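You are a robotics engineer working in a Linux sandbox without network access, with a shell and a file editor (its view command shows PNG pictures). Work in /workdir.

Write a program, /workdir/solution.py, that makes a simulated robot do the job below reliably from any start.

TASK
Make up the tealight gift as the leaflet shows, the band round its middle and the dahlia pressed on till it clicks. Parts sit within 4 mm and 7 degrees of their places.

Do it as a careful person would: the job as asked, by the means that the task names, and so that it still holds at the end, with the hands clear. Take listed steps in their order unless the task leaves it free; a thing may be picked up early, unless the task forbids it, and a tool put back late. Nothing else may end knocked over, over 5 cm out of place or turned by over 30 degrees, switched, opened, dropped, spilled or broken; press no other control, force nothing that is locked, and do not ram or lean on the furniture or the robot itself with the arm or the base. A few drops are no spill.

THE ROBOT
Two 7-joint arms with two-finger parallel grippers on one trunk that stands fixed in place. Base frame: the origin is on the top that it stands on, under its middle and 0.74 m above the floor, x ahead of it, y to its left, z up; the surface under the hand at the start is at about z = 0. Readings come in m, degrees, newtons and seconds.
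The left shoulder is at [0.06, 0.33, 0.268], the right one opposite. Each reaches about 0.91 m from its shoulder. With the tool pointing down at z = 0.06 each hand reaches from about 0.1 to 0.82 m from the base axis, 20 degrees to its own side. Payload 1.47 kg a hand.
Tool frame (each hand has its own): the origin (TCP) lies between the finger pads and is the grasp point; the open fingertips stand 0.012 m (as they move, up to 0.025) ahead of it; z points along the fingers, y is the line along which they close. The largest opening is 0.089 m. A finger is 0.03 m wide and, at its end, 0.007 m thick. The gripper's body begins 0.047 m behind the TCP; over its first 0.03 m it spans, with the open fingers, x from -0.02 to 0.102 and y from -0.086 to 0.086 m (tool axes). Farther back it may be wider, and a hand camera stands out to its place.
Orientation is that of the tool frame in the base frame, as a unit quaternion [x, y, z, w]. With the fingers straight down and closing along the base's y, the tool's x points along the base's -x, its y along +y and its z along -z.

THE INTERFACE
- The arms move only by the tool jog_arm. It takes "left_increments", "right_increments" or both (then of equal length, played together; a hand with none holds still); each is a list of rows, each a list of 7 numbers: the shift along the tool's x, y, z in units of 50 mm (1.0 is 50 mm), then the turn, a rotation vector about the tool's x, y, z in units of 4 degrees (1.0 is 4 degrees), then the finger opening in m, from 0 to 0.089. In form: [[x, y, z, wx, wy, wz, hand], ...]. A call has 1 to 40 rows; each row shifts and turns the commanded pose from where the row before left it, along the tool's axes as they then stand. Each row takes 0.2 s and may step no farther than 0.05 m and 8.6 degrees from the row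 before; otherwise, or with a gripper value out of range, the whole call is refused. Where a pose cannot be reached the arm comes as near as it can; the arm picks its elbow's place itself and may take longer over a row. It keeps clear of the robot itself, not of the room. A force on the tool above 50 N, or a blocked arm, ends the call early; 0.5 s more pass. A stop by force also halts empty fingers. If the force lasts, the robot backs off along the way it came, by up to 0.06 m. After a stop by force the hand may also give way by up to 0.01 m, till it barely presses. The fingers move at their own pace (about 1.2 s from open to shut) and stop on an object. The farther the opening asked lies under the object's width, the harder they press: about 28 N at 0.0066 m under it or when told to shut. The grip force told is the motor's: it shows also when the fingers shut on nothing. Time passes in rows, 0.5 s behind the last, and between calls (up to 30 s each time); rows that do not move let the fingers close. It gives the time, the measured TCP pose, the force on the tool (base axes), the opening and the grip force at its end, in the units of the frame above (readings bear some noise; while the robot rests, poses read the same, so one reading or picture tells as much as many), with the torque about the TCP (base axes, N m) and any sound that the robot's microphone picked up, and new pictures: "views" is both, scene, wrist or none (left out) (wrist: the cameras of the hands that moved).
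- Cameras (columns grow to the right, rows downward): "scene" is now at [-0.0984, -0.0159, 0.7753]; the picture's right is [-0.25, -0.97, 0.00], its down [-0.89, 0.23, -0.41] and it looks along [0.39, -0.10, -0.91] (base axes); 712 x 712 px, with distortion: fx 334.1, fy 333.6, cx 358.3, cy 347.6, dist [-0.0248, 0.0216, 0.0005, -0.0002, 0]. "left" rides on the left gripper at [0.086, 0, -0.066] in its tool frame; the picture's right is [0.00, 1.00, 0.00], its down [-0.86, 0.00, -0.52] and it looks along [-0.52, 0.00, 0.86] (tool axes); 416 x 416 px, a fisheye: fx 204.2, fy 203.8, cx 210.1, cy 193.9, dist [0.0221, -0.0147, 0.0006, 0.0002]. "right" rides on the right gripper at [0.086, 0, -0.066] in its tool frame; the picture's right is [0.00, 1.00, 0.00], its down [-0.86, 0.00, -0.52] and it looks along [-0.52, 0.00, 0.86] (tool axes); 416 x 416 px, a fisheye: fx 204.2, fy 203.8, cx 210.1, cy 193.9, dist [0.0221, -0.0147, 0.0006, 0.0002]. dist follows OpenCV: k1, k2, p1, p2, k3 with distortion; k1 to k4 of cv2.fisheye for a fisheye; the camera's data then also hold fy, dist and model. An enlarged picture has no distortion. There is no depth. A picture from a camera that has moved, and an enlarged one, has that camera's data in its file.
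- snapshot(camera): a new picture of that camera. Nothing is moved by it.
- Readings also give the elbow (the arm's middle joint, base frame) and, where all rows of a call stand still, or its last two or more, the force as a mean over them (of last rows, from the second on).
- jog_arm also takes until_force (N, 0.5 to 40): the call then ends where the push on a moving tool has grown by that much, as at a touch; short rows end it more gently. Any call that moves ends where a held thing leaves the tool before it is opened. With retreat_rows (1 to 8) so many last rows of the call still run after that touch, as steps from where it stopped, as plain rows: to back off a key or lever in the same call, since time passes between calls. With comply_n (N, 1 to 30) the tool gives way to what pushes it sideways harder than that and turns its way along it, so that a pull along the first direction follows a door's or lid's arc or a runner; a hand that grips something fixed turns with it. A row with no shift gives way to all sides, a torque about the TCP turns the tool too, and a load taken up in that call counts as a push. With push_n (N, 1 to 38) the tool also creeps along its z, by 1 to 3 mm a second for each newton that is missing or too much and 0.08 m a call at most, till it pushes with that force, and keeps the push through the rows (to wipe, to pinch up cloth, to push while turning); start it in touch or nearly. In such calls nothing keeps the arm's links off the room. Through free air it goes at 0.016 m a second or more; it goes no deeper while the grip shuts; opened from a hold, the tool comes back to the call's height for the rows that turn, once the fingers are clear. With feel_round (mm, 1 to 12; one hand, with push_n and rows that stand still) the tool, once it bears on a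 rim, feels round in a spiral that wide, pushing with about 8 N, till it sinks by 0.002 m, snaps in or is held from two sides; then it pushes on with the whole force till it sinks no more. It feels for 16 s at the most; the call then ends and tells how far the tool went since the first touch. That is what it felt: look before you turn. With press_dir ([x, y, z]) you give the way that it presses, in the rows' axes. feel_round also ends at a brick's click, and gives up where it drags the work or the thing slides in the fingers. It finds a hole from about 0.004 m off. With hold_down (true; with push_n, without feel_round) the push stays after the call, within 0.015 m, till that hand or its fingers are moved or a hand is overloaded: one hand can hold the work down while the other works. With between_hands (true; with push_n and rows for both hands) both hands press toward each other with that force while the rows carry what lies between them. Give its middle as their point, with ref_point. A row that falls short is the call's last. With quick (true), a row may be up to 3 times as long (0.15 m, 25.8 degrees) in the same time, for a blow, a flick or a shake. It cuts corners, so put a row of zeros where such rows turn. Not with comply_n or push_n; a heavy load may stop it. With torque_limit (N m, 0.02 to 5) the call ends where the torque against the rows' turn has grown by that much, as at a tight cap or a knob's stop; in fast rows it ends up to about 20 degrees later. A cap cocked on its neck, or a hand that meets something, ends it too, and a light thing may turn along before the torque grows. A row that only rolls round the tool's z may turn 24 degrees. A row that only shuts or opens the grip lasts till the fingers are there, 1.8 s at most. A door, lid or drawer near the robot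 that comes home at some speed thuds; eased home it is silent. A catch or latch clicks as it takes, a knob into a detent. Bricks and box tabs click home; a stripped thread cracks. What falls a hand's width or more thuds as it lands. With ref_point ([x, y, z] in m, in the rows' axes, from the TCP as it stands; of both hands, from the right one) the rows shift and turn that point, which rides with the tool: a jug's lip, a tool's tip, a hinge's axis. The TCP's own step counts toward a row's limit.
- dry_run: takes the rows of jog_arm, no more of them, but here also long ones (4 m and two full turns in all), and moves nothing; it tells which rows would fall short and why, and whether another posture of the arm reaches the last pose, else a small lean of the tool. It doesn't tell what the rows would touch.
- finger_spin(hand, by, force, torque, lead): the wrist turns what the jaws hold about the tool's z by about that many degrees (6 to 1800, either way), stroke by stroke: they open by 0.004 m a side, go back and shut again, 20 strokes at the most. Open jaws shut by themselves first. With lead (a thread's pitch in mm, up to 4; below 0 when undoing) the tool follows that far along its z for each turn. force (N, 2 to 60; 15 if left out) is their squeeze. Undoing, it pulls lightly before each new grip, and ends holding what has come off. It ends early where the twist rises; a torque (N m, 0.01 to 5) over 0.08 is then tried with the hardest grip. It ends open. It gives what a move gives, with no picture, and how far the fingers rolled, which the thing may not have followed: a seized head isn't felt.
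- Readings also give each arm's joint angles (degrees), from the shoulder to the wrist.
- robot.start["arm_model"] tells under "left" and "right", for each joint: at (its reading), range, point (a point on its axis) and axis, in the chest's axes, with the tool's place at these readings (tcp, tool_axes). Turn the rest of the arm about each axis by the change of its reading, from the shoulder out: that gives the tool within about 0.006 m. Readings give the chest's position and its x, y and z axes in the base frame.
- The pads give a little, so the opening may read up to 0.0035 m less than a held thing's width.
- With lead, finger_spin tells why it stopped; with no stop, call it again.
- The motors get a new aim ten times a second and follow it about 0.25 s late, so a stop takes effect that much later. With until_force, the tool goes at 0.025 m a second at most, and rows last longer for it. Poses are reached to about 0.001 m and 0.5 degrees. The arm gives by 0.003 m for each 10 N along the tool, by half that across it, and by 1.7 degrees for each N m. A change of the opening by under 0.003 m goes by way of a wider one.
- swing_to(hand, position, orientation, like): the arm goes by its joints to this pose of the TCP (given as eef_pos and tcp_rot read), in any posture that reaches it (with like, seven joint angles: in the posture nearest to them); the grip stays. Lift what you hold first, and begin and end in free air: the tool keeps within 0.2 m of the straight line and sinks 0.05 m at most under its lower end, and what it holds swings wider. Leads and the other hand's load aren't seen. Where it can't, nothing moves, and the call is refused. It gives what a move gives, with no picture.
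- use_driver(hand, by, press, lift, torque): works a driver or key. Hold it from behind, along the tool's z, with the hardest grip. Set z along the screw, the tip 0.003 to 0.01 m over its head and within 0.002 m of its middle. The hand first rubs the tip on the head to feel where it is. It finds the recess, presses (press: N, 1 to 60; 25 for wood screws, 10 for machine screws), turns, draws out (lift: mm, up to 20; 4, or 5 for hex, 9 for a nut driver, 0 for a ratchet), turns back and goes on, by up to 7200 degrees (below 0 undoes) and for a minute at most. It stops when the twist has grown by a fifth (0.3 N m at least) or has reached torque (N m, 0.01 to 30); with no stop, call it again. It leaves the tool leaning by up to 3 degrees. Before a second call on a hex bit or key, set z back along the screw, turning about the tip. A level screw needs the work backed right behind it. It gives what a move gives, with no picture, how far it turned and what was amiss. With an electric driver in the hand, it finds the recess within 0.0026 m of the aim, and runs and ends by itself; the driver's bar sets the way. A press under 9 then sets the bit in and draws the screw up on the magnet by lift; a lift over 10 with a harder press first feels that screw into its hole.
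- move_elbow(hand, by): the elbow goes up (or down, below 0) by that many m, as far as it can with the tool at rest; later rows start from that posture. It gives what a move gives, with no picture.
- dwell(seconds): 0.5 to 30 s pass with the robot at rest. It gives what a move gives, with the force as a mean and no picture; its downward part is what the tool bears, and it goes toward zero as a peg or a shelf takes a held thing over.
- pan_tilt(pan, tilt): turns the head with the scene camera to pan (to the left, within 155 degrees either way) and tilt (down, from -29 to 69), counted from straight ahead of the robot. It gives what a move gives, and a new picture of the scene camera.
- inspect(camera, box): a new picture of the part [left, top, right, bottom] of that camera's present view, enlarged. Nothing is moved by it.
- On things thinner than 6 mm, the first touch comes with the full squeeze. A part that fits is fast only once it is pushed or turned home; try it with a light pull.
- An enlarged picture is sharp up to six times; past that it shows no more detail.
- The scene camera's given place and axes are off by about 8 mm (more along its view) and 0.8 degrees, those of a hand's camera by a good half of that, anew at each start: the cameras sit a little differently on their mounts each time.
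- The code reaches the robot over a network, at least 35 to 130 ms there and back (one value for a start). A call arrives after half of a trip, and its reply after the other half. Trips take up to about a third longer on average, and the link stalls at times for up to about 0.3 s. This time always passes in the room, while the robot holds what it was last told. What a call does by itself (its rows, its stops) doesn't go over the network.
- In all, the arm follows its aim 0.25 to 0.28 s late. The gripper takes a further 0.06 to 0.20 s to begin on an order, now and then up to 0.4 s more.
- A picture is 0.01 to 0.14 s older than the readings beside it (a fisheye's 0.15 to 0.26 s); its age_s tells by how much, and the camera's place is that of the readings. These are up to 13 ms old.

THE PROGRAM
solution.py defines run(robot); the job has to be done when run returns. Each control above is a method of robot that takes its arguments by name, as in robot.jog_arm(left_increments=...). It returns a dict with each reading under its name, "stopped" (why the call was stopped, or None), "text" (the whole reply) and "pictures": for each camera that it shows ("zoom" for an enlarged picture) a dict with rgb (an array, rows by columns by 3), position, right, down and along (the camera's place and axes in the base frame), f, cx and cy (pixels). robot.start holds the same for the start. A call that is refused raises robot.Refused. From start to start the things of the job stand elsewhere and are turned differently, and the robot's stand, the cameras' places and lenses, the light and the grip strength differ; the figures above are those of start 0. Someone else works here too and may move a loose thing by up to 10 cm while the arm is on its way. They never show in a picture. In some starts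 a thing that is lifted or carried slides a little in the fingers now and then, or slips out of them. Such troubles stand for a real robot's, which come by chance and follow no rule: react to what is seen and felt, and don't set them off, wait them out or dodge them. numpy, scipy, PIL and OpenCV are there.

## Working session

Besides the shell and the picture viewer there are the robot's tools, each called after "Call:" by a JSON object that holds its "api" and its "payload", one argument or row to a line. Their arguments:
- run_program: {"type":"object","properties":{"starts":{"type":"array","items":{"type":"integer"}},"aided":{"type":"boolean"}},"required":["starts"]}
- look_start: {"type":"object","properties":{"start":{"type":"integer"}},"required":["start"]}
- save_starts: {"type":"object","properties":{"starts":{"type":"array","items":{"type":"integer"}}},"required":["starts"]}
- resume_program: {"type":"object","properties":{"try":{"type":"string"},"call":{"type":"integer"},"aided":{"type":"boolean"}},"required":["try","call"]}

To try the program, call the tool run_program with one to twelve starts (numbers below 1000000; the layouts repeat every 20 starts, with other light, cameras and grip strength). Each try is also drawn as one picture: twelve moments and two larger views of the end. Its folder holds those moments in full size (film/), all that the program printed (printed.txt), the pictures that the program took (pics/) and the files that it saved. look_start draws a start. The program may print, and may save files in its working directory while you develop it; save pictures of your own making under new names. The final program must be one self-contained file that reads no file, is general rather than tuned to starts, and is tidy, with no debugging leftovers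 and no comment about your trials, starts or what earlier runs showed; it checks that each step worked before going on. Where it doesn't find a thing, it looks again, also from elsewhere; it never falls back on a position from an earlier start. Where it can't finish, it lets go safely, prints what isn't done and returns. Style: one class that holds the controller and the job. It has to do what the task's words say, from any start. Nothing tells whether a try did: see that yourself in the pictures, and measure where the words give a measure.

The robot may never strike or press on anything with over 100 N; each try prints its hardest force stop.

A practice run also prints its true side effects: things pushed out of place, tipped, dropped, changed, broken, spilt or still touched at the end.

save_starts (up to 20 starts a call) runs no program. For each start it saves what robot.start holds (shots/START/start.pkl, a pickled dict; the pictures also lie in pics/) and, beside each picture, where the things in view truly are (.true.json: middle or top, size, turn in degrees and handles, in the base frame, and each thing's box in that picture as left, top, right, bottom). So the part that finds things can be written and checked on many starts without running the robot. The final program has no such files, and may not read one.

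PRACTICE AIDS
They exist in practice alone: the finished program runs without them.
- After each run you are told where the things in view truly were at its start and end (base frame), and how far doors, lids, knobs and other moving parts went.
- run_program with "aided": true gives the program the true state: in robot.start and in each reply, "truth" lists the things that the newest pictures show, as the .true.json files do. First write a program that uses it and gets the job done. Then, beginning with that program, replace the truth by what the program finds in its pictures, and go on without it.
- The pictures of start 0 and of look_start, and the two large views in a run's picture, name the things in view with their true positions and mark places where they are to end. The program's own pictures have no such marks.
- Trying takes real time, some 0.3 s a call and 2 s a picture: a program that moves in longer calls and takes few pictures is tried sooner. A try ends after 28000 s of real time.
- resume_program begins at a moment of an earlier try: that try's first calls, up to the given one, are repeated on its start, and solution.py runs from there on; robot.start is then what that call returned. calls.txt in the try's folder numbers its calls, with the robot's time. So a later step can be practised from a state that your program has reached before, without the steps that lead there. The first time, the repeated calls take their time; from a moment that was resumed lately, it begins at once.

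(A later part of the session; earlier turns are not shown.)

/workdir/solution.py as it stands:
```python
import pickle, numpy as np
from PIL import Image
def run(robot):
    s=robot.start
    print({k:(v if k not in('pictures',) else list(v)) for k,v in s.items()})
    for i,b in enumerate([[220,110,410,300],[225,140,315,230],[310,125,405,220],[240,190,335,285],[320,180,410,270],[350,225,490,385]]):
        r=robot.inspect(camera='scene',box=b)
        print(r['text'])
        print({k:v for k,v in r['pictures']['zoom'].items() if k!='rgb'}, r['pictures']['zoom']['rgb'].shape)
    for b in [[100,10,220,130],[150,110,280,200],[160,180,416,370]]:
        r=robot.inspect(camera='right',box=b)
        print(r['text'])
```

View /tmp/m0.png

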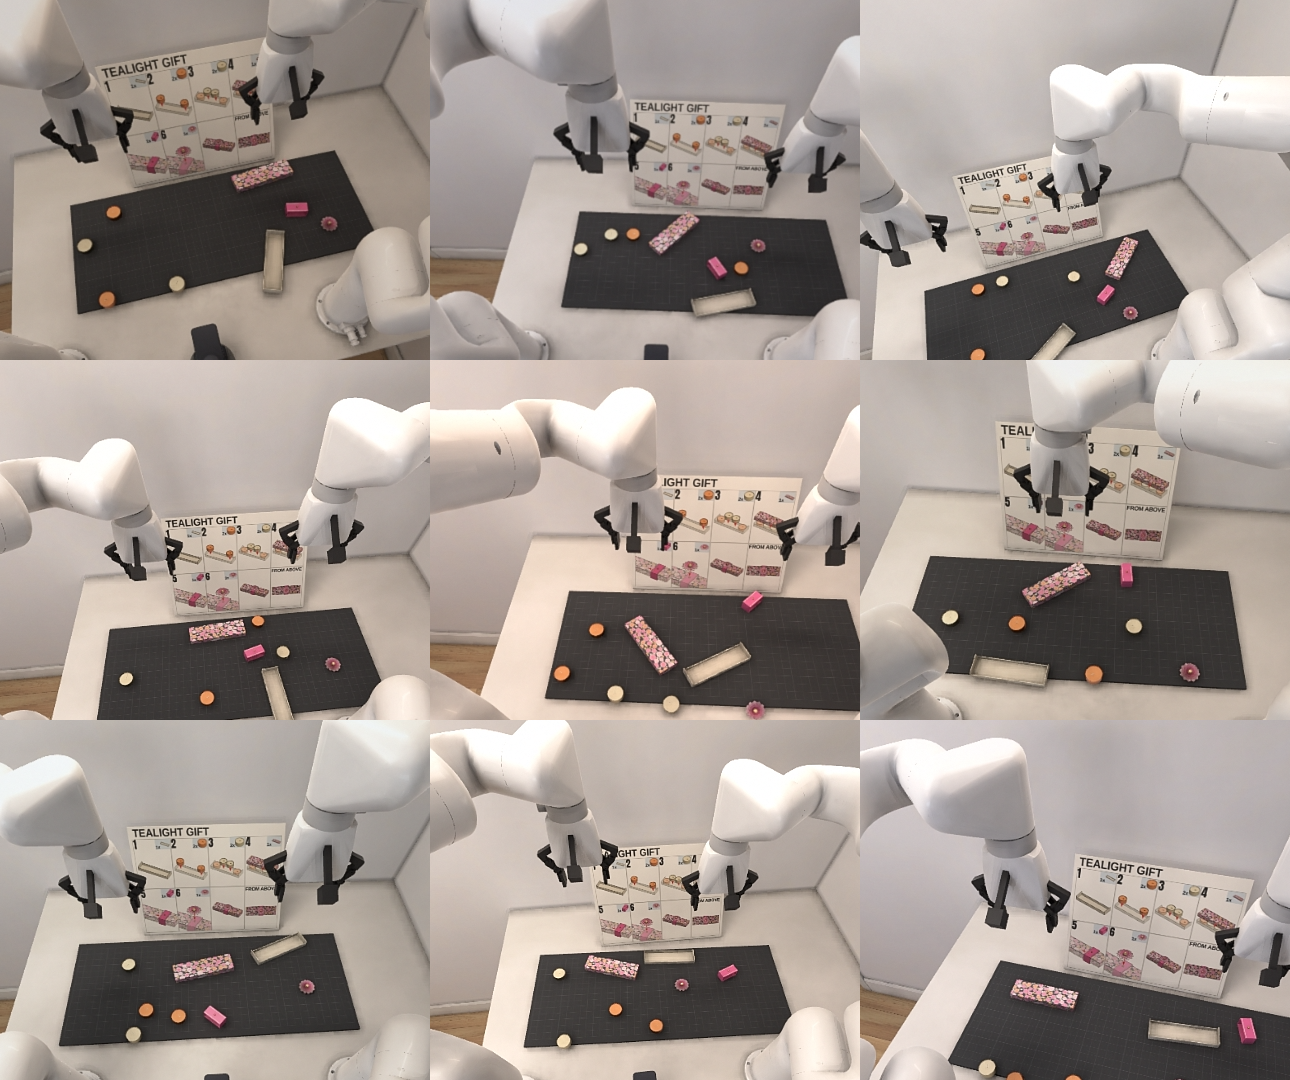

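View /tmp/m1.png

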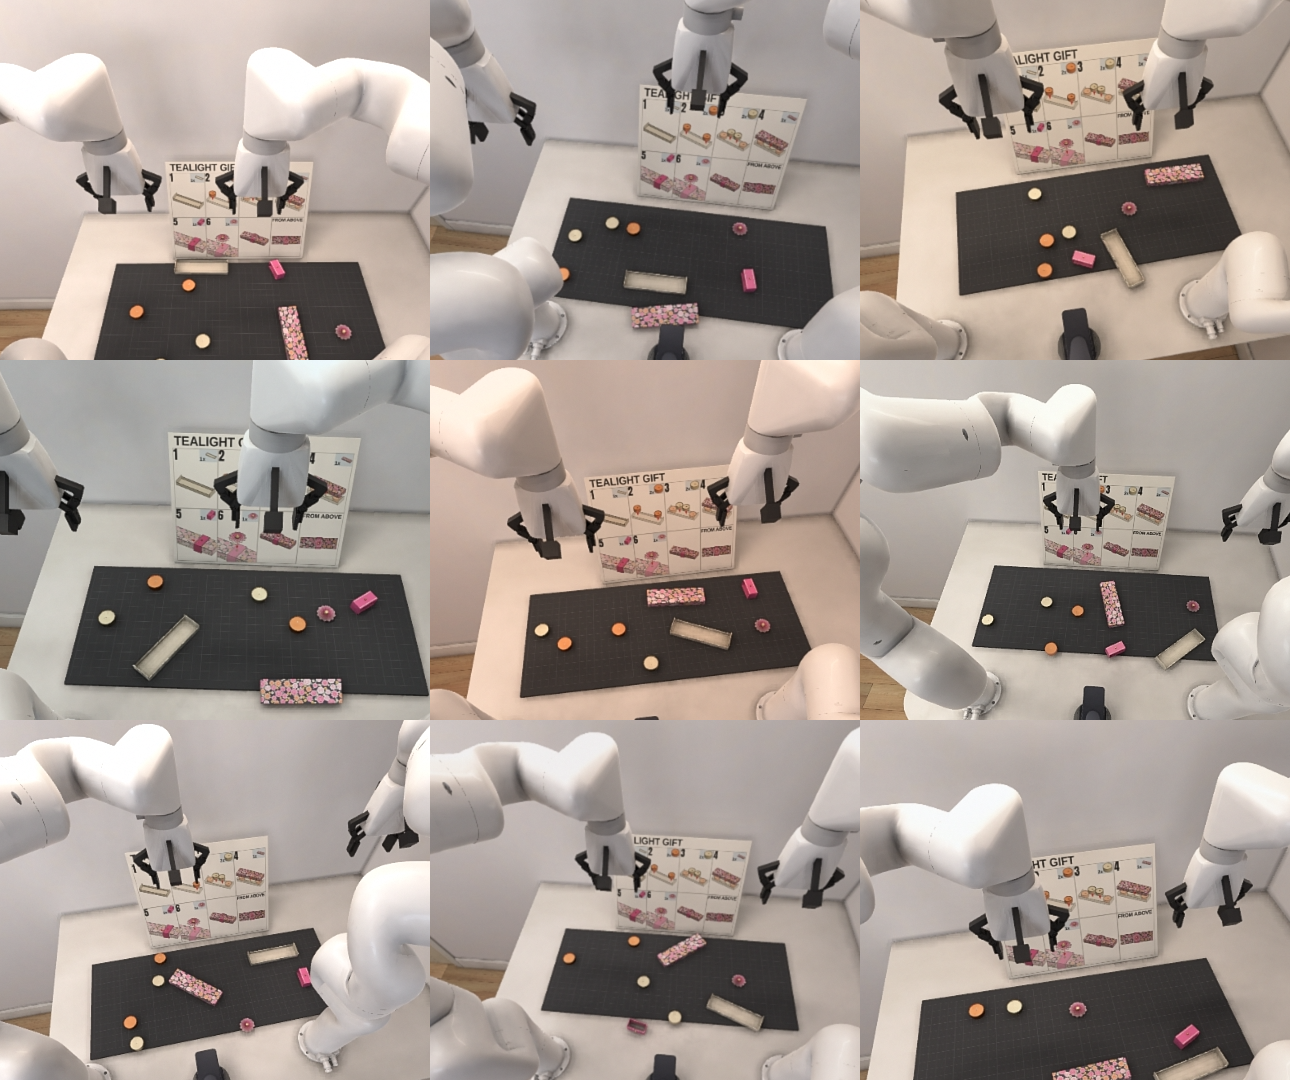

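```bash
cd /workdir; cat > /tmp/a.py <<'E'
import json,pickle,numpy as np
from PIL import Image
ims=[]
for s in range(20):
    st=pickle.load(open(f'shots/{s}/start.pkl','rb'))
    t=json.load(open(f'shots/{s}/pics/000_scene.true.json'))['things']
    for x in t:
        if x['tilt']!=0 or (x['foot_top_z'][0]<0.0075 and 'board' not in x['name'] and 'leaf' not in x['name']): print(s,x)
    for x in t:
        if 'board' in x['name'] or 'leaf' in x['name']: print('      ',s,x['name'],x['centre'],x['size'])
E
python /tmp/a.py; python - <<'E'
from PIL import Image
import numpy as np,pickle
o=[]
for s,b in((17,(290,350,400,430)),(11,(300,330,410,410)),(4,(280,390,480,460))):
    st=pickle.load(open(f'/workdir/shots/{s}/start.pkl','rb'))
    im=Image.fromarray(st['pictures']['scene']['rgb']).crop(b)
    o.append(np.array(im.resize((600,int(600*im.height/im.width)),Image.BICUBIC)))
Image.fromarray(np.vstack(o)).save('/tmp/m0.png')
E
```

```text
       0 leaflet [0.634, -0.1, 0.133] [0.42, 0.193, 0.265]
       0 black project board [0.361, -0.1, 0.004] [0.78, 0.32, 0.008]
       1 black project board [0.346, -0.133, 0.004] [0.78, 0.32, 0.008]
       1 leaflet [0.633, -0.121, 0.133] [0.42, 0.193, 0.265]
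2 {'name': 'slim card tray', 'centre': [0.193, -0.016, 0.018], 'size': [0.164, 0.046, 0.02], 'yaw': -59.0, 'tilt': 7, 'foot_top_z': [0.0, 0.036], 'box': [292, 403, 345, 461]}
       2 leaflet [0.634, -0.1, 0.133] [0.42, 0.193, 0.265]
       2 black project board [0.355, -0.086, 0.004] [0.78, 0.32, 0.008]
       3 leaflet [0.585, -0.087, 0.133] [0.42, 0.193, 0.265]
       3 black project board [0.304, -0.064, 0.004] [0.78, 0.32, 0.008]
4 {'name': 'ivory tealight', 'centre': [0.196, -0.008, 0.015], 'size': [0.038, 0.038, 0.017], 'yaw': 38.0, 'tilt': 26, 'foot_top_z': [-0.004, 0.034], 'box': [362, 415, 380, 433]}
4 {'name': 'paper dahlia', 'centre': [0.19, -0.201, 0.011], 'size': [0.041, 0.041, 0.016], 'yaw': 122.0, 'tilt': 30, 'foot_top_z': [-0.01, 0.032], 'box': [446, 421, 465, 440]}
       4 leaflet [0.634, -0.1, 0.133] [0.42, 0.193, 0.265]
       4 black project board [0.361, -0.1, 0.004] [0.78, 0.32, 0.008]
       5 leaflet [0.632, 0.059, 0.133] [0.42, 0.193, 0.265]
       5 black project board [0.346, 0.064, 0.004] [0.78, 0.32, 0.008]
       6 black project board [0.353, 0.011, 0.004] [0.78, 0.32, 0.008]
       6 leaflet [0.634, 0.0, 0.133] [0.42, 0.193, 0.265]
       7 leaflet [0.634, -0.1, 0.133] [0.42, 0.193, 0.265]
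       7 black project board [0.342, -0.067, 0.004] [0.78, 0.32, 0.008]
8 {'name': 'ivory tealight', 'centre': [0.198, 0.051, 0.016], 'size': [0.038, 0.038, 0.017], 'yaw': 94.0, 'tilt': 28, 'foot_top_z': [-0.001, 0.033], 'box': [372, 454, 391, 474]}
8 {'name': 'peach tealight', 'centre': [0.195, 0.268, 0.015], 'size': [0.038, 0.038, 0.017], 'yaw': -156.0, 'tilt': 23, 'foot_top_z': [-0.003, 0.032], 'box': [276, 432, 295, 450]}
       8 leaflet [0.634, 0.05, 0.133] [0.42, 0.193, 0.265]
       8 black project board [0.361, 0.05, 0.004] [0.78, 0.32, 0.008]
9 {'name': 'slim flowered lid', 'centre': [0.191, -0.139, 0.016], 'size': [0.168, 0.05, 0.017], 'yaw': -117.0, 'tilt': 7, 'foot_top_z': [0.0, 0.031], 'box': [371, 357, 432, 399]}
       9 black project board [0.359, -0.031, 0.004] [0.78, 0.32, 0.008]
       9 leaflet [0.634, 0.0, 0.133] [0.42, 0.193, 0.265]
10 {'name': 'ivory tealight', 'centre': [0.142, 0.161, 0.014], 'size': [0.038, 0.038, 0.017], 'yaw': -171.0, 'tilt': 20, 'foot_top_z': [-0.001, 0.029], 'box': [282, 438, 299, 454]}
       10 leaflet [0.584, -0.05, 0.133] [0.42, 0.193, 0.265]
       10 black project board [0.311, -0.05, 0.004] [0.78, 0.32, 0.008]
11 {'name': 'slim flowered lid', 'centre': [0.117, 0.02, 0.014], 'size': [0.168, 0.05, 0.017], 'yaw': 101.0, 'tilt': 8, 'foot_top_z': [0.0, 0.028], 'box': [331, 383, 399, 408]}
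       11 leaflet [0.584, -0.063, 0.133] [0.42, 0.193, 0.265]
       11 black project board [0.291, -0.034, 0.004] [0.78, 0.32, 0.008]
       12 black project board [0.35, -0.101, 0.004] [0.78, 0.32, 0.008]
       12 leaflet [0.634, -0.1, 0.133] [0.42, 0.193, 0.265]
13 {'name': 'slim flowered lid', 'centre': [0.197, -0.142, 0.016], 'size': [0.168, 0.05, 0.017], 'yaw': 92.0, 'tilt': 17, 'foot_top_z': [0.0, 0.032], 'box': [390, 399, 472, 424]}
       13 black project board [0.359, -0.028, 0.004] [0.78, 0.32, 0.008]
       13 leaflet [0.634, -0.05, 0.133] [0.42, 0.193, 0.265]
       14 leaflet [0.624, -0.114, 0.133] [0.42, 0.193, 0.265]
       14 black project board [0.346, -0.078, 0.004] [0.78, 0.32, 0.008]
       15 leaflet [0.634, 0.0, 0.133] [0.42, 0.193, 0.265]
       15 black project board [0.361, 0.0, 0.004] [0.78, 0.32, 0.008]
       16 leaflet [0.576, -0.08, 0.133] [0.42, 0.193, 0.265]
       16 black project board [0.296, -0.063, 0.004] [0.78, 0.32, 0.008]
17 {'name': 'ribbon band', 'centre': [0.168, 0.089, 0.013], 'size': [0.026, 0.055, 0.03], 'yaw': 165.0, 'tilt': 90, 'foot_top_z': [0.0, 0.026], 'box': [327, 378, 348, 395]}
       17 leaflet [0.634, 0.0, 0.133] [0.42, 0.193, 0.265]
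       17 black project board [0.361, 0.0, 0.004] [0.78, 0.32, 0.008]
       18 black project board [0.347, -0.05, 0.004] [0.78, 0.32, 0.008]
       18 leaflet [0.634, -0.1, 0.133] [0.42, 0.193, 0.265]
       19 leaflet [0.584, -0.05, 0.133] [0.42, 0.193, 0.265]
       19 black project board [0.306, -0.049, 0.004] [0.78, 0.32, 0.008]
```

View /tmp/m0.png

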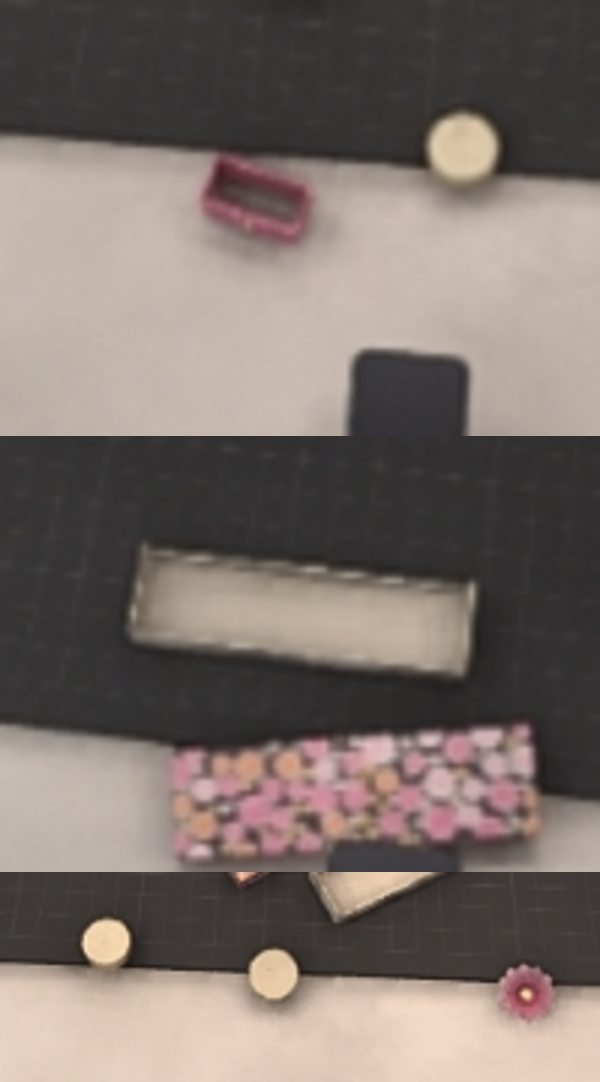

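```bash
mkdir -p /workdir/dev; cd /workdir; cat > dev/base.py <<'E'
import numpy as np, cv2, pickle
from scipy.spatial.transform import Rotation as Rot
DOWN=np.diag([-1.,1.,-1.])
CAM_P=np.array([0.086,0,-0.066])
CAM_R=np.array([[0,1,0],[-0.8558,0,-0.5173],[-0.5173,0,0.8558]]).T
def rz(a): return Rot.from_euler('z',a,degrees=True).as_matrix()
def ry(a): return Rot.from_euler('y',a,degrees=True).as_matrix()
def rx(a): return Rot.from_euler('x',a,degrees=True).as_matrix()
def tool(yaw,pitch=0,roll=0): return rz(yaw)@DOWN@ry(pitch)@rx(roll)
np.set_printoptions(precision=4,suppress=True,linewidth=160)
class B:
    def __init__(s,robot):
        s.r=robot; s.last=robot.start; s.grip={h:0.089 for h in('left','right')}; s.log=[]
        s.truth={}
        s.note(robot.start)
    def note(s,r):
        if 'left_eef_pos' in r: s.last=r
        for t in r.get('truth') or []: s.truth[t['name']]=t
        return r
    def pose(s,h): return np.array(s.last[h+'_eef_pos']),Rot.from_quat(s.last[h+'_tcp_rot']).as_matrix()
    def rows(s,p0,R0,p,R,g,step=0.04,turn=8,n=None):
        w=Rot.from_matrix(R0.T@R).as_rotvec()
        n=n or max(1,int(np.ceil(max(np.linalg.norm(p-p0)/step,np.degrees(np.linalg.norm(w))/turn))))
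        out=[]
        for k in range(n):
            Rk=R0@Rot.from_rotvec(w*k/n).as_matrix()
            out.append([*(Rk.T@(p-p0)/n/0.05),*(np.degrees(w)/n/4),g])
        return [[float(v) for v in r] for r in out]
    def move(s,h,p=None,R=None,g=None,step=0.04,turn=8,hold=0,v=True,**kw):
        p0,R0=s.pose(h)
        p=p0 if p is None else np.array(p,float); R=R0 if R is None else R
        if g is not None: s.grip[h]=g
        rows=s.rows(p0,R0,p,R,s.grip[h],step,turn)+[[0,0,0,0,0,0,s.grip[h]]]*hold
        while rows:
            r=s.note(s.r.jog_arm(**{h+'_increments':rows[:40]},**kw)); rows=rows[40:]
            if r['stopped']: break
        q,Q=s.pose(h)
        if v: print(h,'t',r['t'],'at',q,'err',(q-p)*1000,np.degrees(Rot.from_matrix(Q@R.T).as_rotvec()).round(2),'F',r[h+'_ft_force'],'gap',r[h+'_finger_gap'],r[h+'_gripper_force'],'j',r[h+'_joint angles'],r['stopped'],{k:r[k] for k in r if 'sound' in k})
        return r
    def aim(s,h,target,dist,yaw,pitch=0):
        R=tool(yaw,pitch); c=np.array(target)-dist*(R@CAM_R)[:,2]
        return s.move(h,c-R@CAM_P,R)
    def zoom(s,h,half=35,c=(210,194),tag=''):
        r=s.note(s.r.inspect(camera=h,box=[int(c[0]-half),int(c[1]-half),int(c[0]+half),int(c[1]+half)]))
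        z=r['pictures']['zoom']; s.log.append((tag,h,s.pose(h) if h!='scene' else None,z,r.get('truth')))
        return z
    def save(s,name='log.pkl'): pickle.dump(s.log,open(name,'wb'))
E
cat dev/base.py > solution.py; cat >> solution.py <<'E'
def run(robot):
    b=B(robot); h='right'
    r=b.move(h,[0.40,-0.257,0.2]); print(r['text']); print(list(r))
    band=[0.342,-0.306,0.023]; dah=[0.282,-0.378,0.016]; tray=[0.215,-0.205,0.018]
    b.aim(h,band,0.2,-12,0); b.zoom(h,40,tag='band')
    b.aim(h,band,0.2,-12,31); b.zoom(h,40,tag='band')
    b.aim(h,band,0.22,-12,-35); b.zoom(h,35,tag='band')
    b.aim(h,dah,0.22,-40,-35); b.zoom(h,30,tag='dah')
    b.aim(h,dah,0.2,-40,31); b.zoom(h,30,tag='dah')
    b.move(h,[0.3,-0.25,0.2],tool(-110))
    b.aim(h,tray,0.22,-110,31); b.zoom(h,85,tag='tray')
    b.aim(h,tray,0.22,-110,-25); b.zoom(h,85,tag='tray')
    b.zoom(h,30,(210+62,194),tag='tray');b.zoom(h,30,(210-62,194),tag='tray')
    b.move(h,[0.35,-0.35,0.25],tool(-60))
    h='left'
    tl=[0.456,0.17,0.017]
    b.aim(h,tl,0.22,0,-35); b.zoom(h,30,tag='tl')
    b.aim(h,tl,0.2,0,31); b.zoom(h,30,tag='tl')
    b.move(h,[0.35,0.35,0.25],tool(0))
    for x in ([225,140,315,230],[310,125,405,220],[255,205,300,250],[290,200,345,255],[330,200,375,245],[365,195,405,235]):
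        b.note(robot.inspect(camera='scene',box=x))
    # tip length
    b.move(h,[0.33,0.1,0.06],tool(0))
    for g in (0.089,0.07,0.055,0.04,0.025,0.01,0.0):
        b.move(h,[0.33,0.1,0.045],tool(0),g=g,hold=4,v=False)
        b.move(h,[0.33,0.1,0.01],tool(0),step=0.002,until_force=2)
    b.move(h,[0.33,0.1,0.1],tool(0))
    b.save()
E
```

```text
(no output)
```

Call:
{"api": "run_program", "payload": {
  "starts": [0],
  "aided": true
}}

```text
start 0: the program ran to its end; ended at 59 s after 46 calls; force stops 0; side effects: none; picture: runs/003_start0/film.png
truly, at the start (base frame, m): slim card tray middle [0.215, -0.205, 0.018], turned -20.0 degrees; peach tealight middle [0.214, 0.212, 0.017], turned 100.0 degrees; ivory tealight middle [0.374, 0.253, 0.017], turned 179.0 degrees; ivory tealight middle [0.212, 0.042, 0.017], turned -32.0 degrees; peach tealight middle [0.456, 0.17, 0.017], turned 54.0 degrees; slim flowered lid middle [0.477, -0.251, 0.016], turned 97.0 degrees; ribbon band middle [0.342, -0.306, 0.023], turned 168.0 degrees; paper dahlia middle [0.282, -0.378, 0.016], turned 177.0 degrees; leaflet middle [0.634, -0.1, 0.133], turned -90.0 degrees; black project board middle [0.361, -0.1, 0.004], turned -90.0 degrees
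truly, at the end (base frame, m): slim card tray middle [0.215, -0.205, 0.018], turned -20.0 degrees; peach tealight middle [0.214, 0.212, 0.017], turned 100.0 degrees; ivory tealight middle [0.374, 0.253, 0.017], turned 179.0 degrees; ivory tealight middle [0.212, 0.042, 0.017], turned -32.0 degrees; peach tealight middle [0.456, 0.17, 0.017], turned 54.0 degrees; slim flowered lid middle [0.477, -0.251, 0.016], turned 97.0 degrees; ribbon band middle [0.342, -0.306, 0.023], turned 168.0 degrees; paper dahlia middle [0.282, -0.378, 0.016], turned 177.0 degrees; black project board middle [0.361, -0.1, 0.004], turned -90.0 degrees; leaflet middle [0.634, -0.1, 0.133], turned -90.0 degrees
p 0.0886 0.0 j [43.0, -2.8, -2.6, 152.2, -0.5, 30.7, -139.0] None {}
left t 34.2 at [0.3307 0.0988 0.0206] err [ 0.7 -1.2 10.6] [ 0.11  0.   -0.34] F [-0.2, -0.2, 0.6] gap 0.0886 0.3 j [42.7, 5.2, -2.1, 152.6, 0.2, 22.3, -139.9] stopped in row 14 (left hand): the force on the tool changed by as much as was asked; the commanded pose now lies on the row's line, as far along as the tool got {}
left t 38.6 at [0.3292 0.0996 0.0271] err [-0.8 -0.4 17.1] [-0.34  0.23  0.23] F [0.9, 0.2, 1.3] gap 0.0702 0.0 j [42.2, 3.6, -1.7, 153.0, 1.1, 23.4, -140.2] stopped in row 10 (left hand): the force on the tool changed by as much as was asked; the commanded pose now lies on the row's line, as far along as the tool got {}
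left t 42.6 at [0.331  0.1004 0.0301] err [ 1.   0.4 20.1] [ 0.23  0.   -0.34] F [-0.3, 0.3, 0.2] gap 0.0548 0.0 j [42.0, 3.1, -1.6, 152.7, 0.0, 24.4, -139.9] stopped in row 9 (left hand): the force on the tool changed by as much as was asked; the commanded pose now lies on the row's line, as far along as the tool got {}
left t 46.8 at [0.3297 0.1003 0.0323] err [-0.3  0.3 22.3] [0.23 0.   0.23] F [-0.7, 0.4, 0.1] gap 0.0399 0.1 j [41.8, 2.6, -1.4, 152.8, -0.1, 24.7, -139.3] stopped in row 9 (left hand): the force on the tool changed by as much as was asked; the commanded pose now lies on the row's line, as far along as the tool got {}
left t 50.4 at [0.331  0.0996 0.0332] err [ 1.  -0.4 23.2] [-0.34  0.23 -0.34] F [-0.1, 0.0, 0.0] gap 0.0247 0.0 j [41.5, 2.5, -1.2, 152.7, 0.9, 24.7, -140.8] stopped in row 7 (left hand): the force on the tool changed by as much as was asked; the commanded pose now lies on the row's line, as far along as the tool got {}
left t 54.2 at [0.3291 0.0994 0.0331] err [-0.9 -0.6 23.1] [ 0.11 -0.34  0.23] F [-0.1, -0.1, 0.9] gap 0.0097 0.1 j [41.6, 2.3, -0.9, 153.0, -0.7, 24.5, -138.5] stopped in row 8 (left hand): the force on the tool changed by as much as was asked; the commanded pose now lies on the row's line, as far along as the tool got {}
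left t 58.3 at [0.3315 0.1012 0.0327] err [ 1.5  1.2 22.7] [0.34 0.11 0.11] F [0.0, 0.5, 0.4] gap 0.0001 22.4 j [41.1, 2.7, -0.9, 152.5, -0.2, 25.0, -139.5] stopped in row 9 (left hand): the force on the tool changed by as much as was asked; the commanded pose now lies on the row's line, as far along as the tool got {}
left t 59.3 at [0.3295 0.1018 0.0997] err [-0.5  1.8 -0.3] [-0.46 -0.34 -0.46] F [-0.8, 0.1, -0.2] gap 0.0001 22.6 j [40.7, -9.9, -0.5, 151.5, 0.0, 37.9, -140.2] None {}
```

```bash
cd /workdir; head -40 runs/003_start0/printed.txt | cut -c1-330; ls runs/003_start0 runs/003_start0/pics | grep -v json | tr '\n' ' '; cat > dev/mont.py <<'E'
import sys,numpy as np
from PIL import Image
out,cols,size=sys.argv[1],int(sys.argv[2]),int(sys.argv[3])
ims=[np.array(Image.open(f).convert('RGB').resize((size,size),Image.LANCZOS)) for f in sys.argv[4:]]
while len(ims)%cols: ims.append(ims[0]*0)
Image.fromarray(np.vstack([np.hstack(ims[i:i+cols]) for i in range(0,len(ims),cols)])).save(out)
E
python dev/mont.py /tmp/m0.png 3 416 $(ls runs/003_start0/pics/*zoom.png | head -11);python dev/mont.py /tmp/m1.png 3 450 $(ls runs/003_start0/pics/*zoom.png | tail -6)
```

```text
right t 1.1 at [ 0.4016 -0.2594  0.1985] err [ 1.6 -2.4 -1.5] [ 0.   -0.11  0.  ] F [0.2, -1.1, -0.7] gap 0.0887 0.0 j [70.4, -36.8, -52.2, 141.7, -31.2, 66.3, -141.9] None {}
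t: 1.1
left_eef_pos: [0.4467, 0.1215, 0.255]
left_tcp_rot: [0.0, 1.0, 0.0, 0.0]
left_ft_force: [-0.2, -0.4, -0.4]
left_ft_torque: [-0.03, 0.0, -0.03]
left_finger_gap: 0.0886
left_gripper_force: 0.0
left_joint angles: [29.4, -6.7, -1.0, 119.9, -0.1, 66.9, -151.5]
left_elbow: [0.0751, 0.3226, 0.5682]
right_eef_pos: [0.4016, -0.2594, 0.1985]
right_tcp_rot: [0.0, 1.0, 0.0, 0.001]
right_ft_force: [0.2, -1.1, -0.7]
right_ft_torque: [0.0, 0.02, 0.0]
right_finger_gap: 0.0887
right_gripper_force: 0.0
right_joint angles: [70.4, -36.8, -52.2, 141.7, -31.2, 66.3, -141.9]
right_elbow: [0.0495, -0.4843, 0.5219]
right joints allow a turn about the tool's z of: [350.0, -60.0]
chest position: [0.0, 0.0, 0.2681]
chest axes: [[1.0, 0.0, 0.0], [0.0, 1.0, 0.0], [0.0, 0.0, 1.0]]
head pan, tilt: [-14.4, 66.1]
['stopped', 'text', 't', 'left_eef_pos', 'left_tcp_rot', 'left_ft_force', 'left_ft_torque', 'left_finger_gap', 'left_gripper_force', 'left_joint angles', 'left_elbow', 'right_eef_pos', 'right_tcp_rot', 'right_ft_force', 'right_ft_torque', 'right_finger_gap', 'right_gripper_force', 'right_joint angles', 'right_elbow', "right join
right t 2.4 at [ 0.3247 -0.2996  0.1317] err [-0.2215  2.7699  3.54  ] [ 0.11 -0.01 -0.17] F [0.5, -0.4, -0.1] gap 0.0887 0.0 j [53.6, -48.8, -48.7, 161.8, -39.8, 61.8, -129.7] None {}
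right t 3.9 at [ 0.3791 -0.3145  0.1219] err [-1.2388 -0.3508 -0.2323] [-0.27  0.03  0.29] F [1.2, -0.7, 0.2] gap 0.0887 0.0 j [103.3, -24.8, -100.2, 128.5, -14.5, 78.4, -152.6] None {}
right t 6.0 at [ 0.286  -0.2939  0.1099] err [34.8816 -7.2175  2.6862] [ 3.78 16.91  0.22] F [-0.2, 0.1, 0.3] gap 0.0887 0.1 j [52.6, -84.6, -52.7, 181.4, -69.3, 76.7, -111.5] None {}
right t 7.0 at [ 0.2835 -0.2944  0.1097] err [72.6747 23.8773  9.4862] [ 7.76 15.51 26.91] F [0.5, 0.7, -0.4] gap 0.0887 0.0 j [61.4, -97.5, -59.0, 181.0, -76.2, 92.2, -106.3] None {}
right t 9.1 at [ 0.309  -0.4034  0.1145] err [-3.0253 -0.2058 -0.6323] [-0.18 -0.05 -0.37] F [0.1, -0.2, -0.1] gap 0.0887 0.2 j [70.0, -87.0, -79.1, 137.4, -50.4, 105.4, -106.0] None {}
right t 11.8 at [ 0.3006 -0.2526  0.1995] err [ 0.6 -2.6 -0.5] [-0.19 -0.13  0.05] F [-0.1, -0.3, 0.9] gap 0.0887 0.0 j [69.8, -61.1, -42.0, 155.6, -36.7, 80.3, -16.6] None {}
right t 13.4 at [ 0.2248 -0.2422  0.1546] err [23.1875 -0.4182 17.4679] [-7.09  2.64  0.06] F [0.1, 0.6, -0.4] gap 0.0887 0.0 j [47.3, -115.7, -55.7, 181.1, -46.6, 93.2, -19.7] None {}
right t 15.5 at [ 0.2433 -0.1351  0.1173] err [ 2.0066 -2.3406  0.2316] [-0.55  0.04  0.15] F [0.6, 0.2, -0.1] gap 0.0887 0.1 j [120.6, -22.2, -66.2, 144.1, -25.4, 74.1, 3.9] None {}
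right t 17.9 at [ 0.3475 -0.3507  0.2472] err [-2.5 -0.7 -2.8] [ 0.82  0.05 -0.26] F [-0.1, 0.0, -0.4] gap 0.0887 0.0 j [82.3, -82.5, -49.1, 140.3, -51.6, 107.9, -68.0] None {}
left t 19.6 at [0.3637 0.1706 0.0984] err [ 0.612   0.6    -2.8138] [-0.03 -0.02  0.11] F [0.7, 0.4, 0.3] gap 0.0886 0.0 j [-16.6, -28.9, 45.3, 172.1, -53.2, -3.9, -95.4] None {}
left t 22.3 at [0.4923 0.1691 0.1177] err [-2.8953 -0.9     1.5677] [ 0.05  0.1  -0.25] F [-0.1, 0.1, 0.1] gap 0.0886 0.0 j [22.7, 29.8, -8.0, 94.7, 11.4, 86.3, -169.4] None {}
left t 25.2 at [0.3525 0.3504 0.2514] err [2.5 0.4 1.4] [-0.23  0.    0.11] F [0.2, -0.1, 0.8] gap 0.0886 0.1 j [19.9, -39.0, -19.5, 144.9, -12.5, 72.8, -171.6] None {}
left t 29.2 at [0.3303 0.1    0.061 ] err [0.3 0.  1. ] [ 0.11 -0.11  0.23] F [0.0, 0.6, 0.1] gap 0.0886 0.0 j [43.0, -2.8, -2.6, 152.2, -0.5, 30.7, -139.0] None {}
left t 34.2 at [0.3307 0.0988 0.0206] err [ 0.7 -1.2 10.6] [ 0.11  0.   -0.34] F [-0.2, -0.2, 0.6] gap 0.0886 0.3 j [42.7, 5.2, -2.1, 152.6, 0.2, 22.3, -139.9] stopped in row 14 (left hand): the force on the tool changed by as much as was asked; the commanded pose now lies on the row's line, as far along as the tool got {}
left t 38.6 at [0.3292 0.0996 0.0271] err [-0.8 -0.4 17.1] [-0.34  0.23  0.23] F [0.9, 0.2, 1.3] gap 0.0702 0.0 j [42.2, 3.6, -1.7, 153.0, 1.1, 23.4, -140.2] stopped in row 10 (left hand): the force on the tool changed by as much as was asked; the commanded pose now lies on the row's line, as far along as the tool got {}
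left t 42.6 at [0.331  0.1004 0.0301] err [ 1.   0.4 20.1] [ 0.23  0.   -0.34] F [-0.3, 0.3, 0.2] gap 0.0548 0.0 j [42.0, 3.1, -1.6, 152.7, 0.0, 24.4, -139.9] stopped in row 9 (left hand): the force on the tool changed by as much as was asked; the commanded pose now lies on the row's line, as far along as the tool got {}
left t 46.8 at [0.3297 0.1003 0.0323] err [-0.3  0.3 22.3] [0.23 0.   0.23] F [-0.7, 0.4, 0.1] gap 0.0399 0.1 j [41.8, 2.6, -1.4, 152.8, -0.1, 24.7, -139.3] stopped in row 9 (left hand): the force on the tool changed by as much as was asked; the commanded pose now lies on the row's line, as far along as the tool got {}
runs/003_start0: calls.txt film film.png log.pkl pics printed.txt solution.py  runs/003_start0/pics: 000_left.png 000_right.png 000_scene.png 003_zoom.png 005_zoom.png 008_zoom.png 010_zoom.png 012_zoom.png 016_zoom.png 018_zoom.png 019_zoom.png 020_zoom.png 024_zoom.png 026_zoom.png 029_zoom.png 030_zoom.png 031_zoom.png 032_zoom.png 033_zoom.png 034_zoom.png 
```

View /tmp/m0.png

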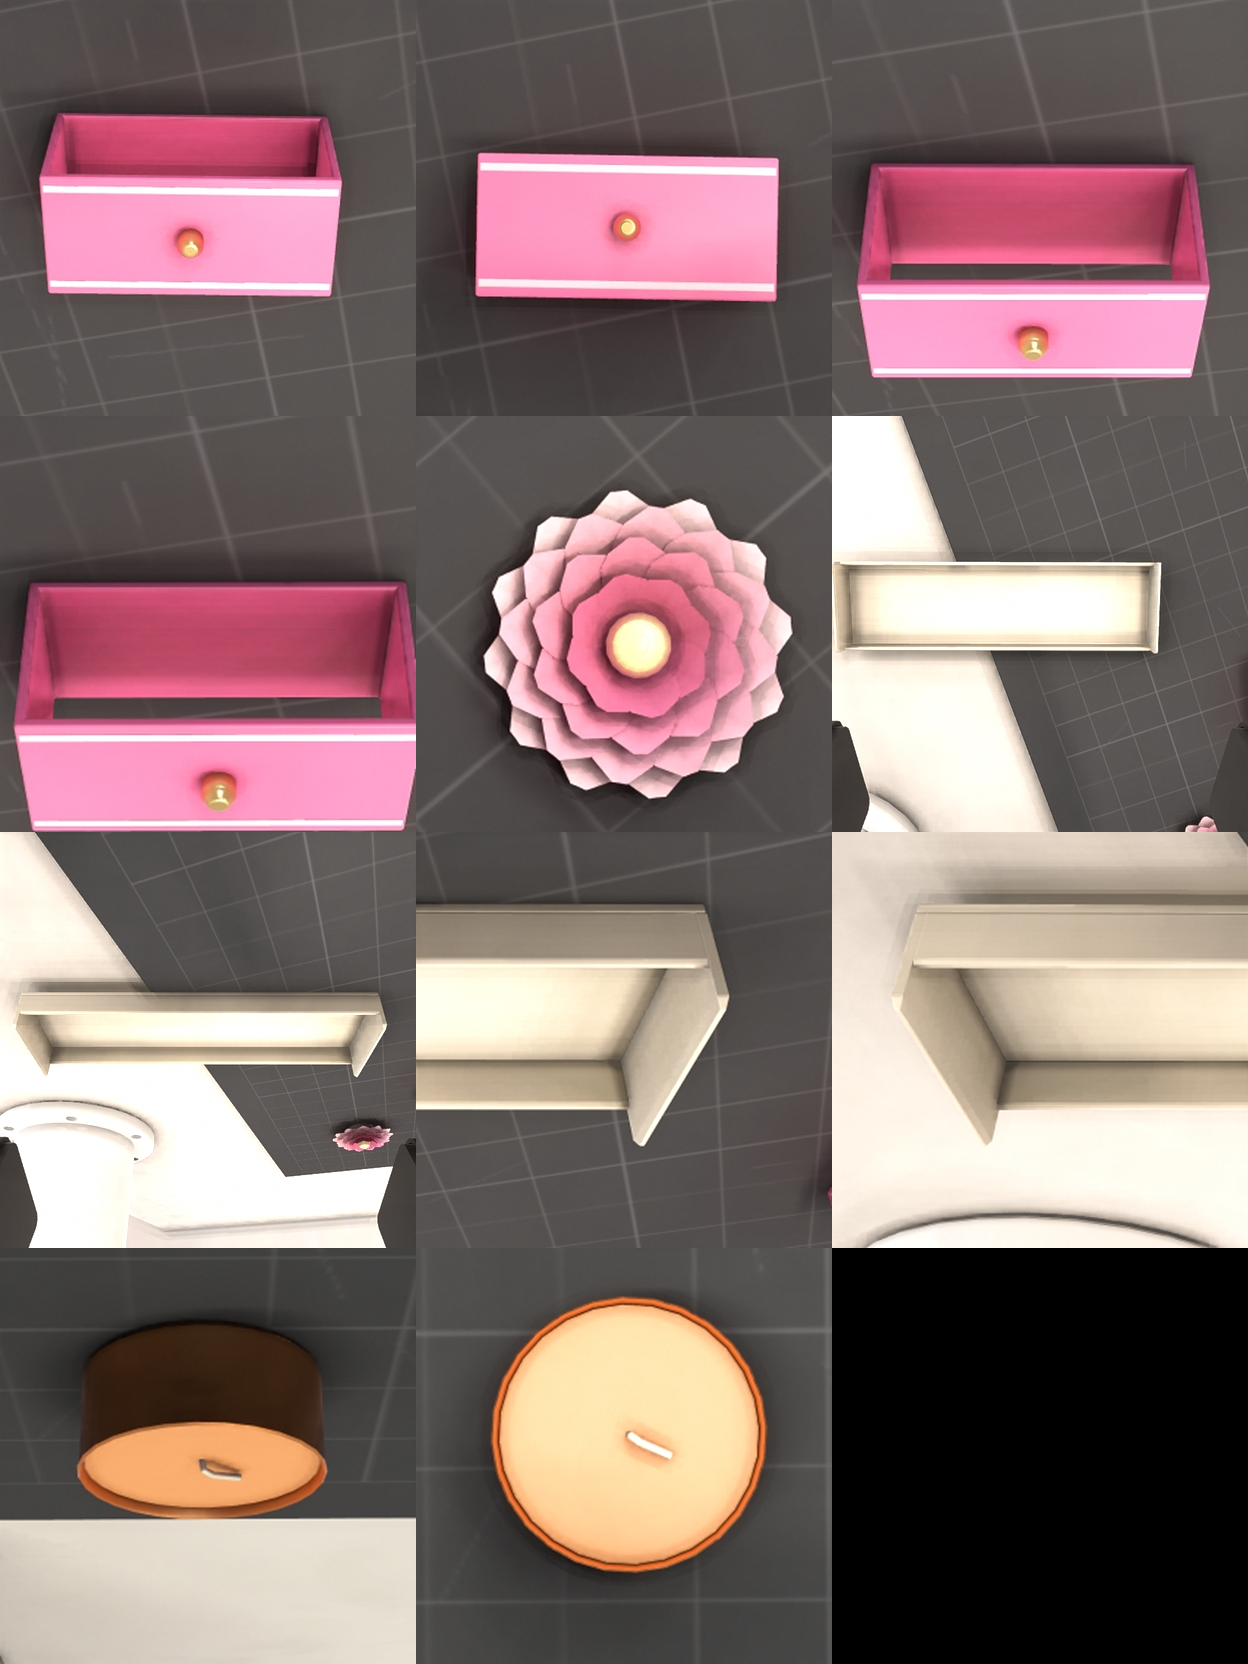

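View /tmp/m1.png

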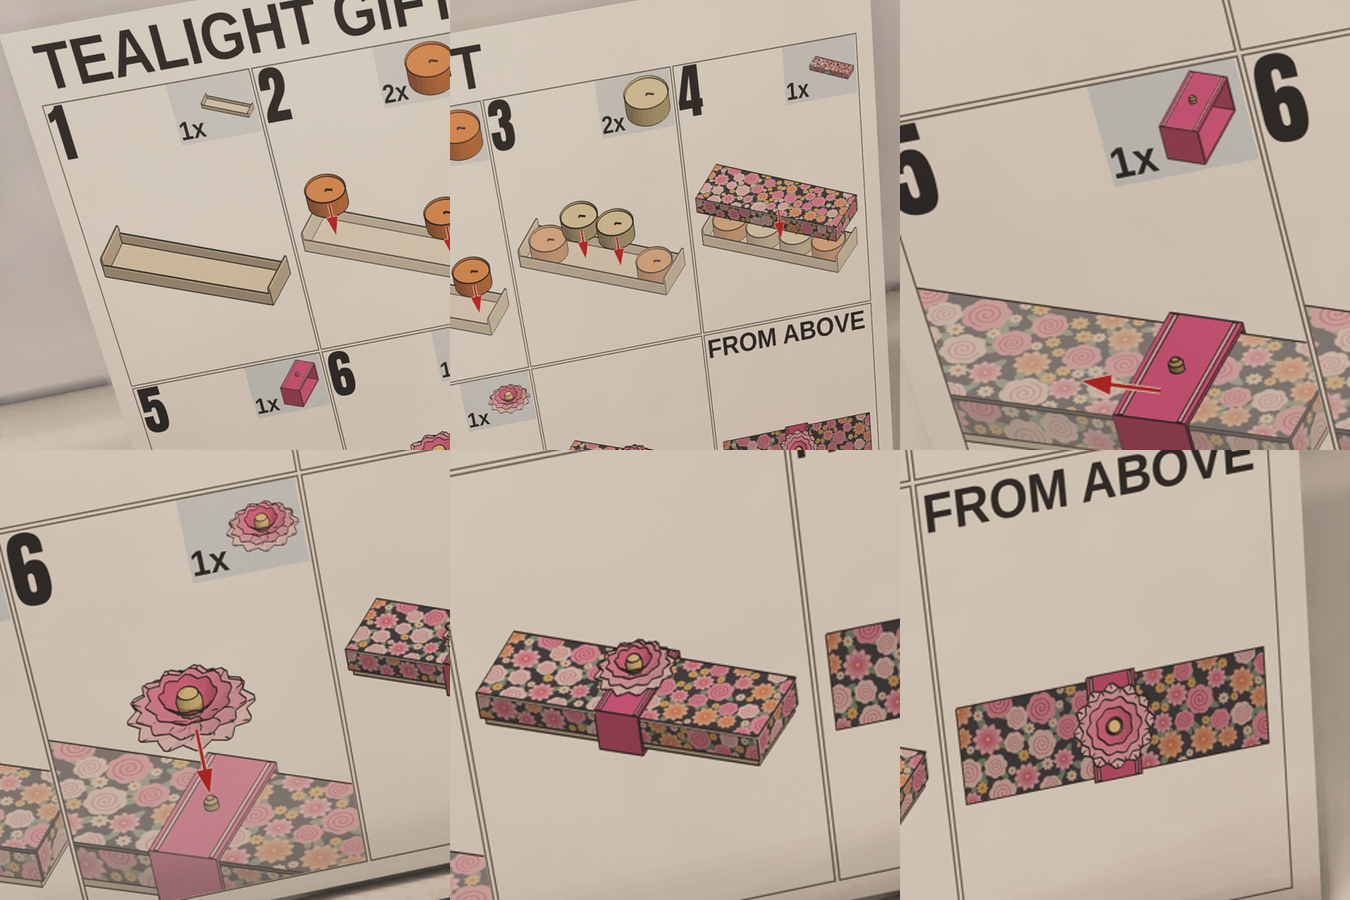

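```bash
cd /workdir; cat dev/base.py > solution.py; cat >> solution.py <<'E'
def run(robot):
    b=B(robot); h='right'
    P=lambda r,tag:print(tag,r['t'],r[h+'_eef_pos'],r[h+'_tcp_rot'],r[h+'_joint angles'],r[h+'_ft_force'],r['stopped'])
    Z=[0,0,0,0,0,0,0.089]
    J=lambda rows,tag,**k:P(b.note(robot.jog_arm(right_increments=rows,**k)),tag)
    P(robot.start,'start')
    J([[0.8,0,0.6,0,0,0,0.089]]*2,'-80x -60z'); J([Z],'zero'); J([Z],'zero'); P(robot.dwell(seconds=2),'dwell')
    J([[0,0.8,0,0,0,0,0.089]]*3,'+120y'); J([Z],'zero'); J([Z],'zero')
    for i in range(4): J([[0,0.006,0,0,0,0,0.089]],'+0.3y')
    for i in range(4): J([[0,-0.006,0,0,0,0,0.089]],'-0.3y')
    for i in range(4): J([[0.006,0,0,0,0,0,0.089]],'-0.3x')
    for i in range(4): J([[-0.006,0,0,0,0,0,0.089]],'+0.3x')
    for i in range(3): J([[0,0,0.006,0,0,0,0.089]],'-0.3z')
    for i in range(3): J([[0,0,-0.006,0,0,0,0.089]],'+0.3z')
    for i in range(3): J([[0,0,0,0,0.05,0,0.089]],'pitch .2')
    for i in range(3): J([[0,0,0,0,-0.05,0,0.089]],'pitch -.2')
    for i in range(3): J([[0,0,0,0,0,0.05,0.089]],'yaw .2')
    for i in range(3): J([[0,0,0,0,0,-0.05,0.089]],'yaw -.2')
    for i in range(5): J([[0,0,0.04,0,0,0,0.089]]*3,'-6z')
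    J([[0.8,0,0,0,0,2,0.089]]*5+[Z]*2,'arc')
    J([[0,0,0,0,0,-2,0.089],[-0.8,0,0,0,0,0,0.089]]*5+[Z]*2,'arc back')
    b.move(h,[0.35,-0.1,0.2],tool(0),hold=2)
    for yaw,pitch,d in((0,31,0.2),(0,0,0.2),(-45,10,0.17),(-90,0,0.2),(-135,25,0.25),(-180,0,0.17),(-180,31,0.2),(-225,0,0.2),(-270,10,0.2)):
        b.aim(h,[0.35,0.0,0.008],d,yaw,pitch); b.move(h,hold=1,v=False)
        b.zoom(h,110,tag='grid')
        r=robot.snapshot(camera=h); b.log.append(('fish',h,b.pose(h),r['pictures'][h],None))
    print(robot.dry_run(right_increments=[[0,0,0,0,0,-30,0.089]]))
    b.save()
E
```

```text
(no output)
```

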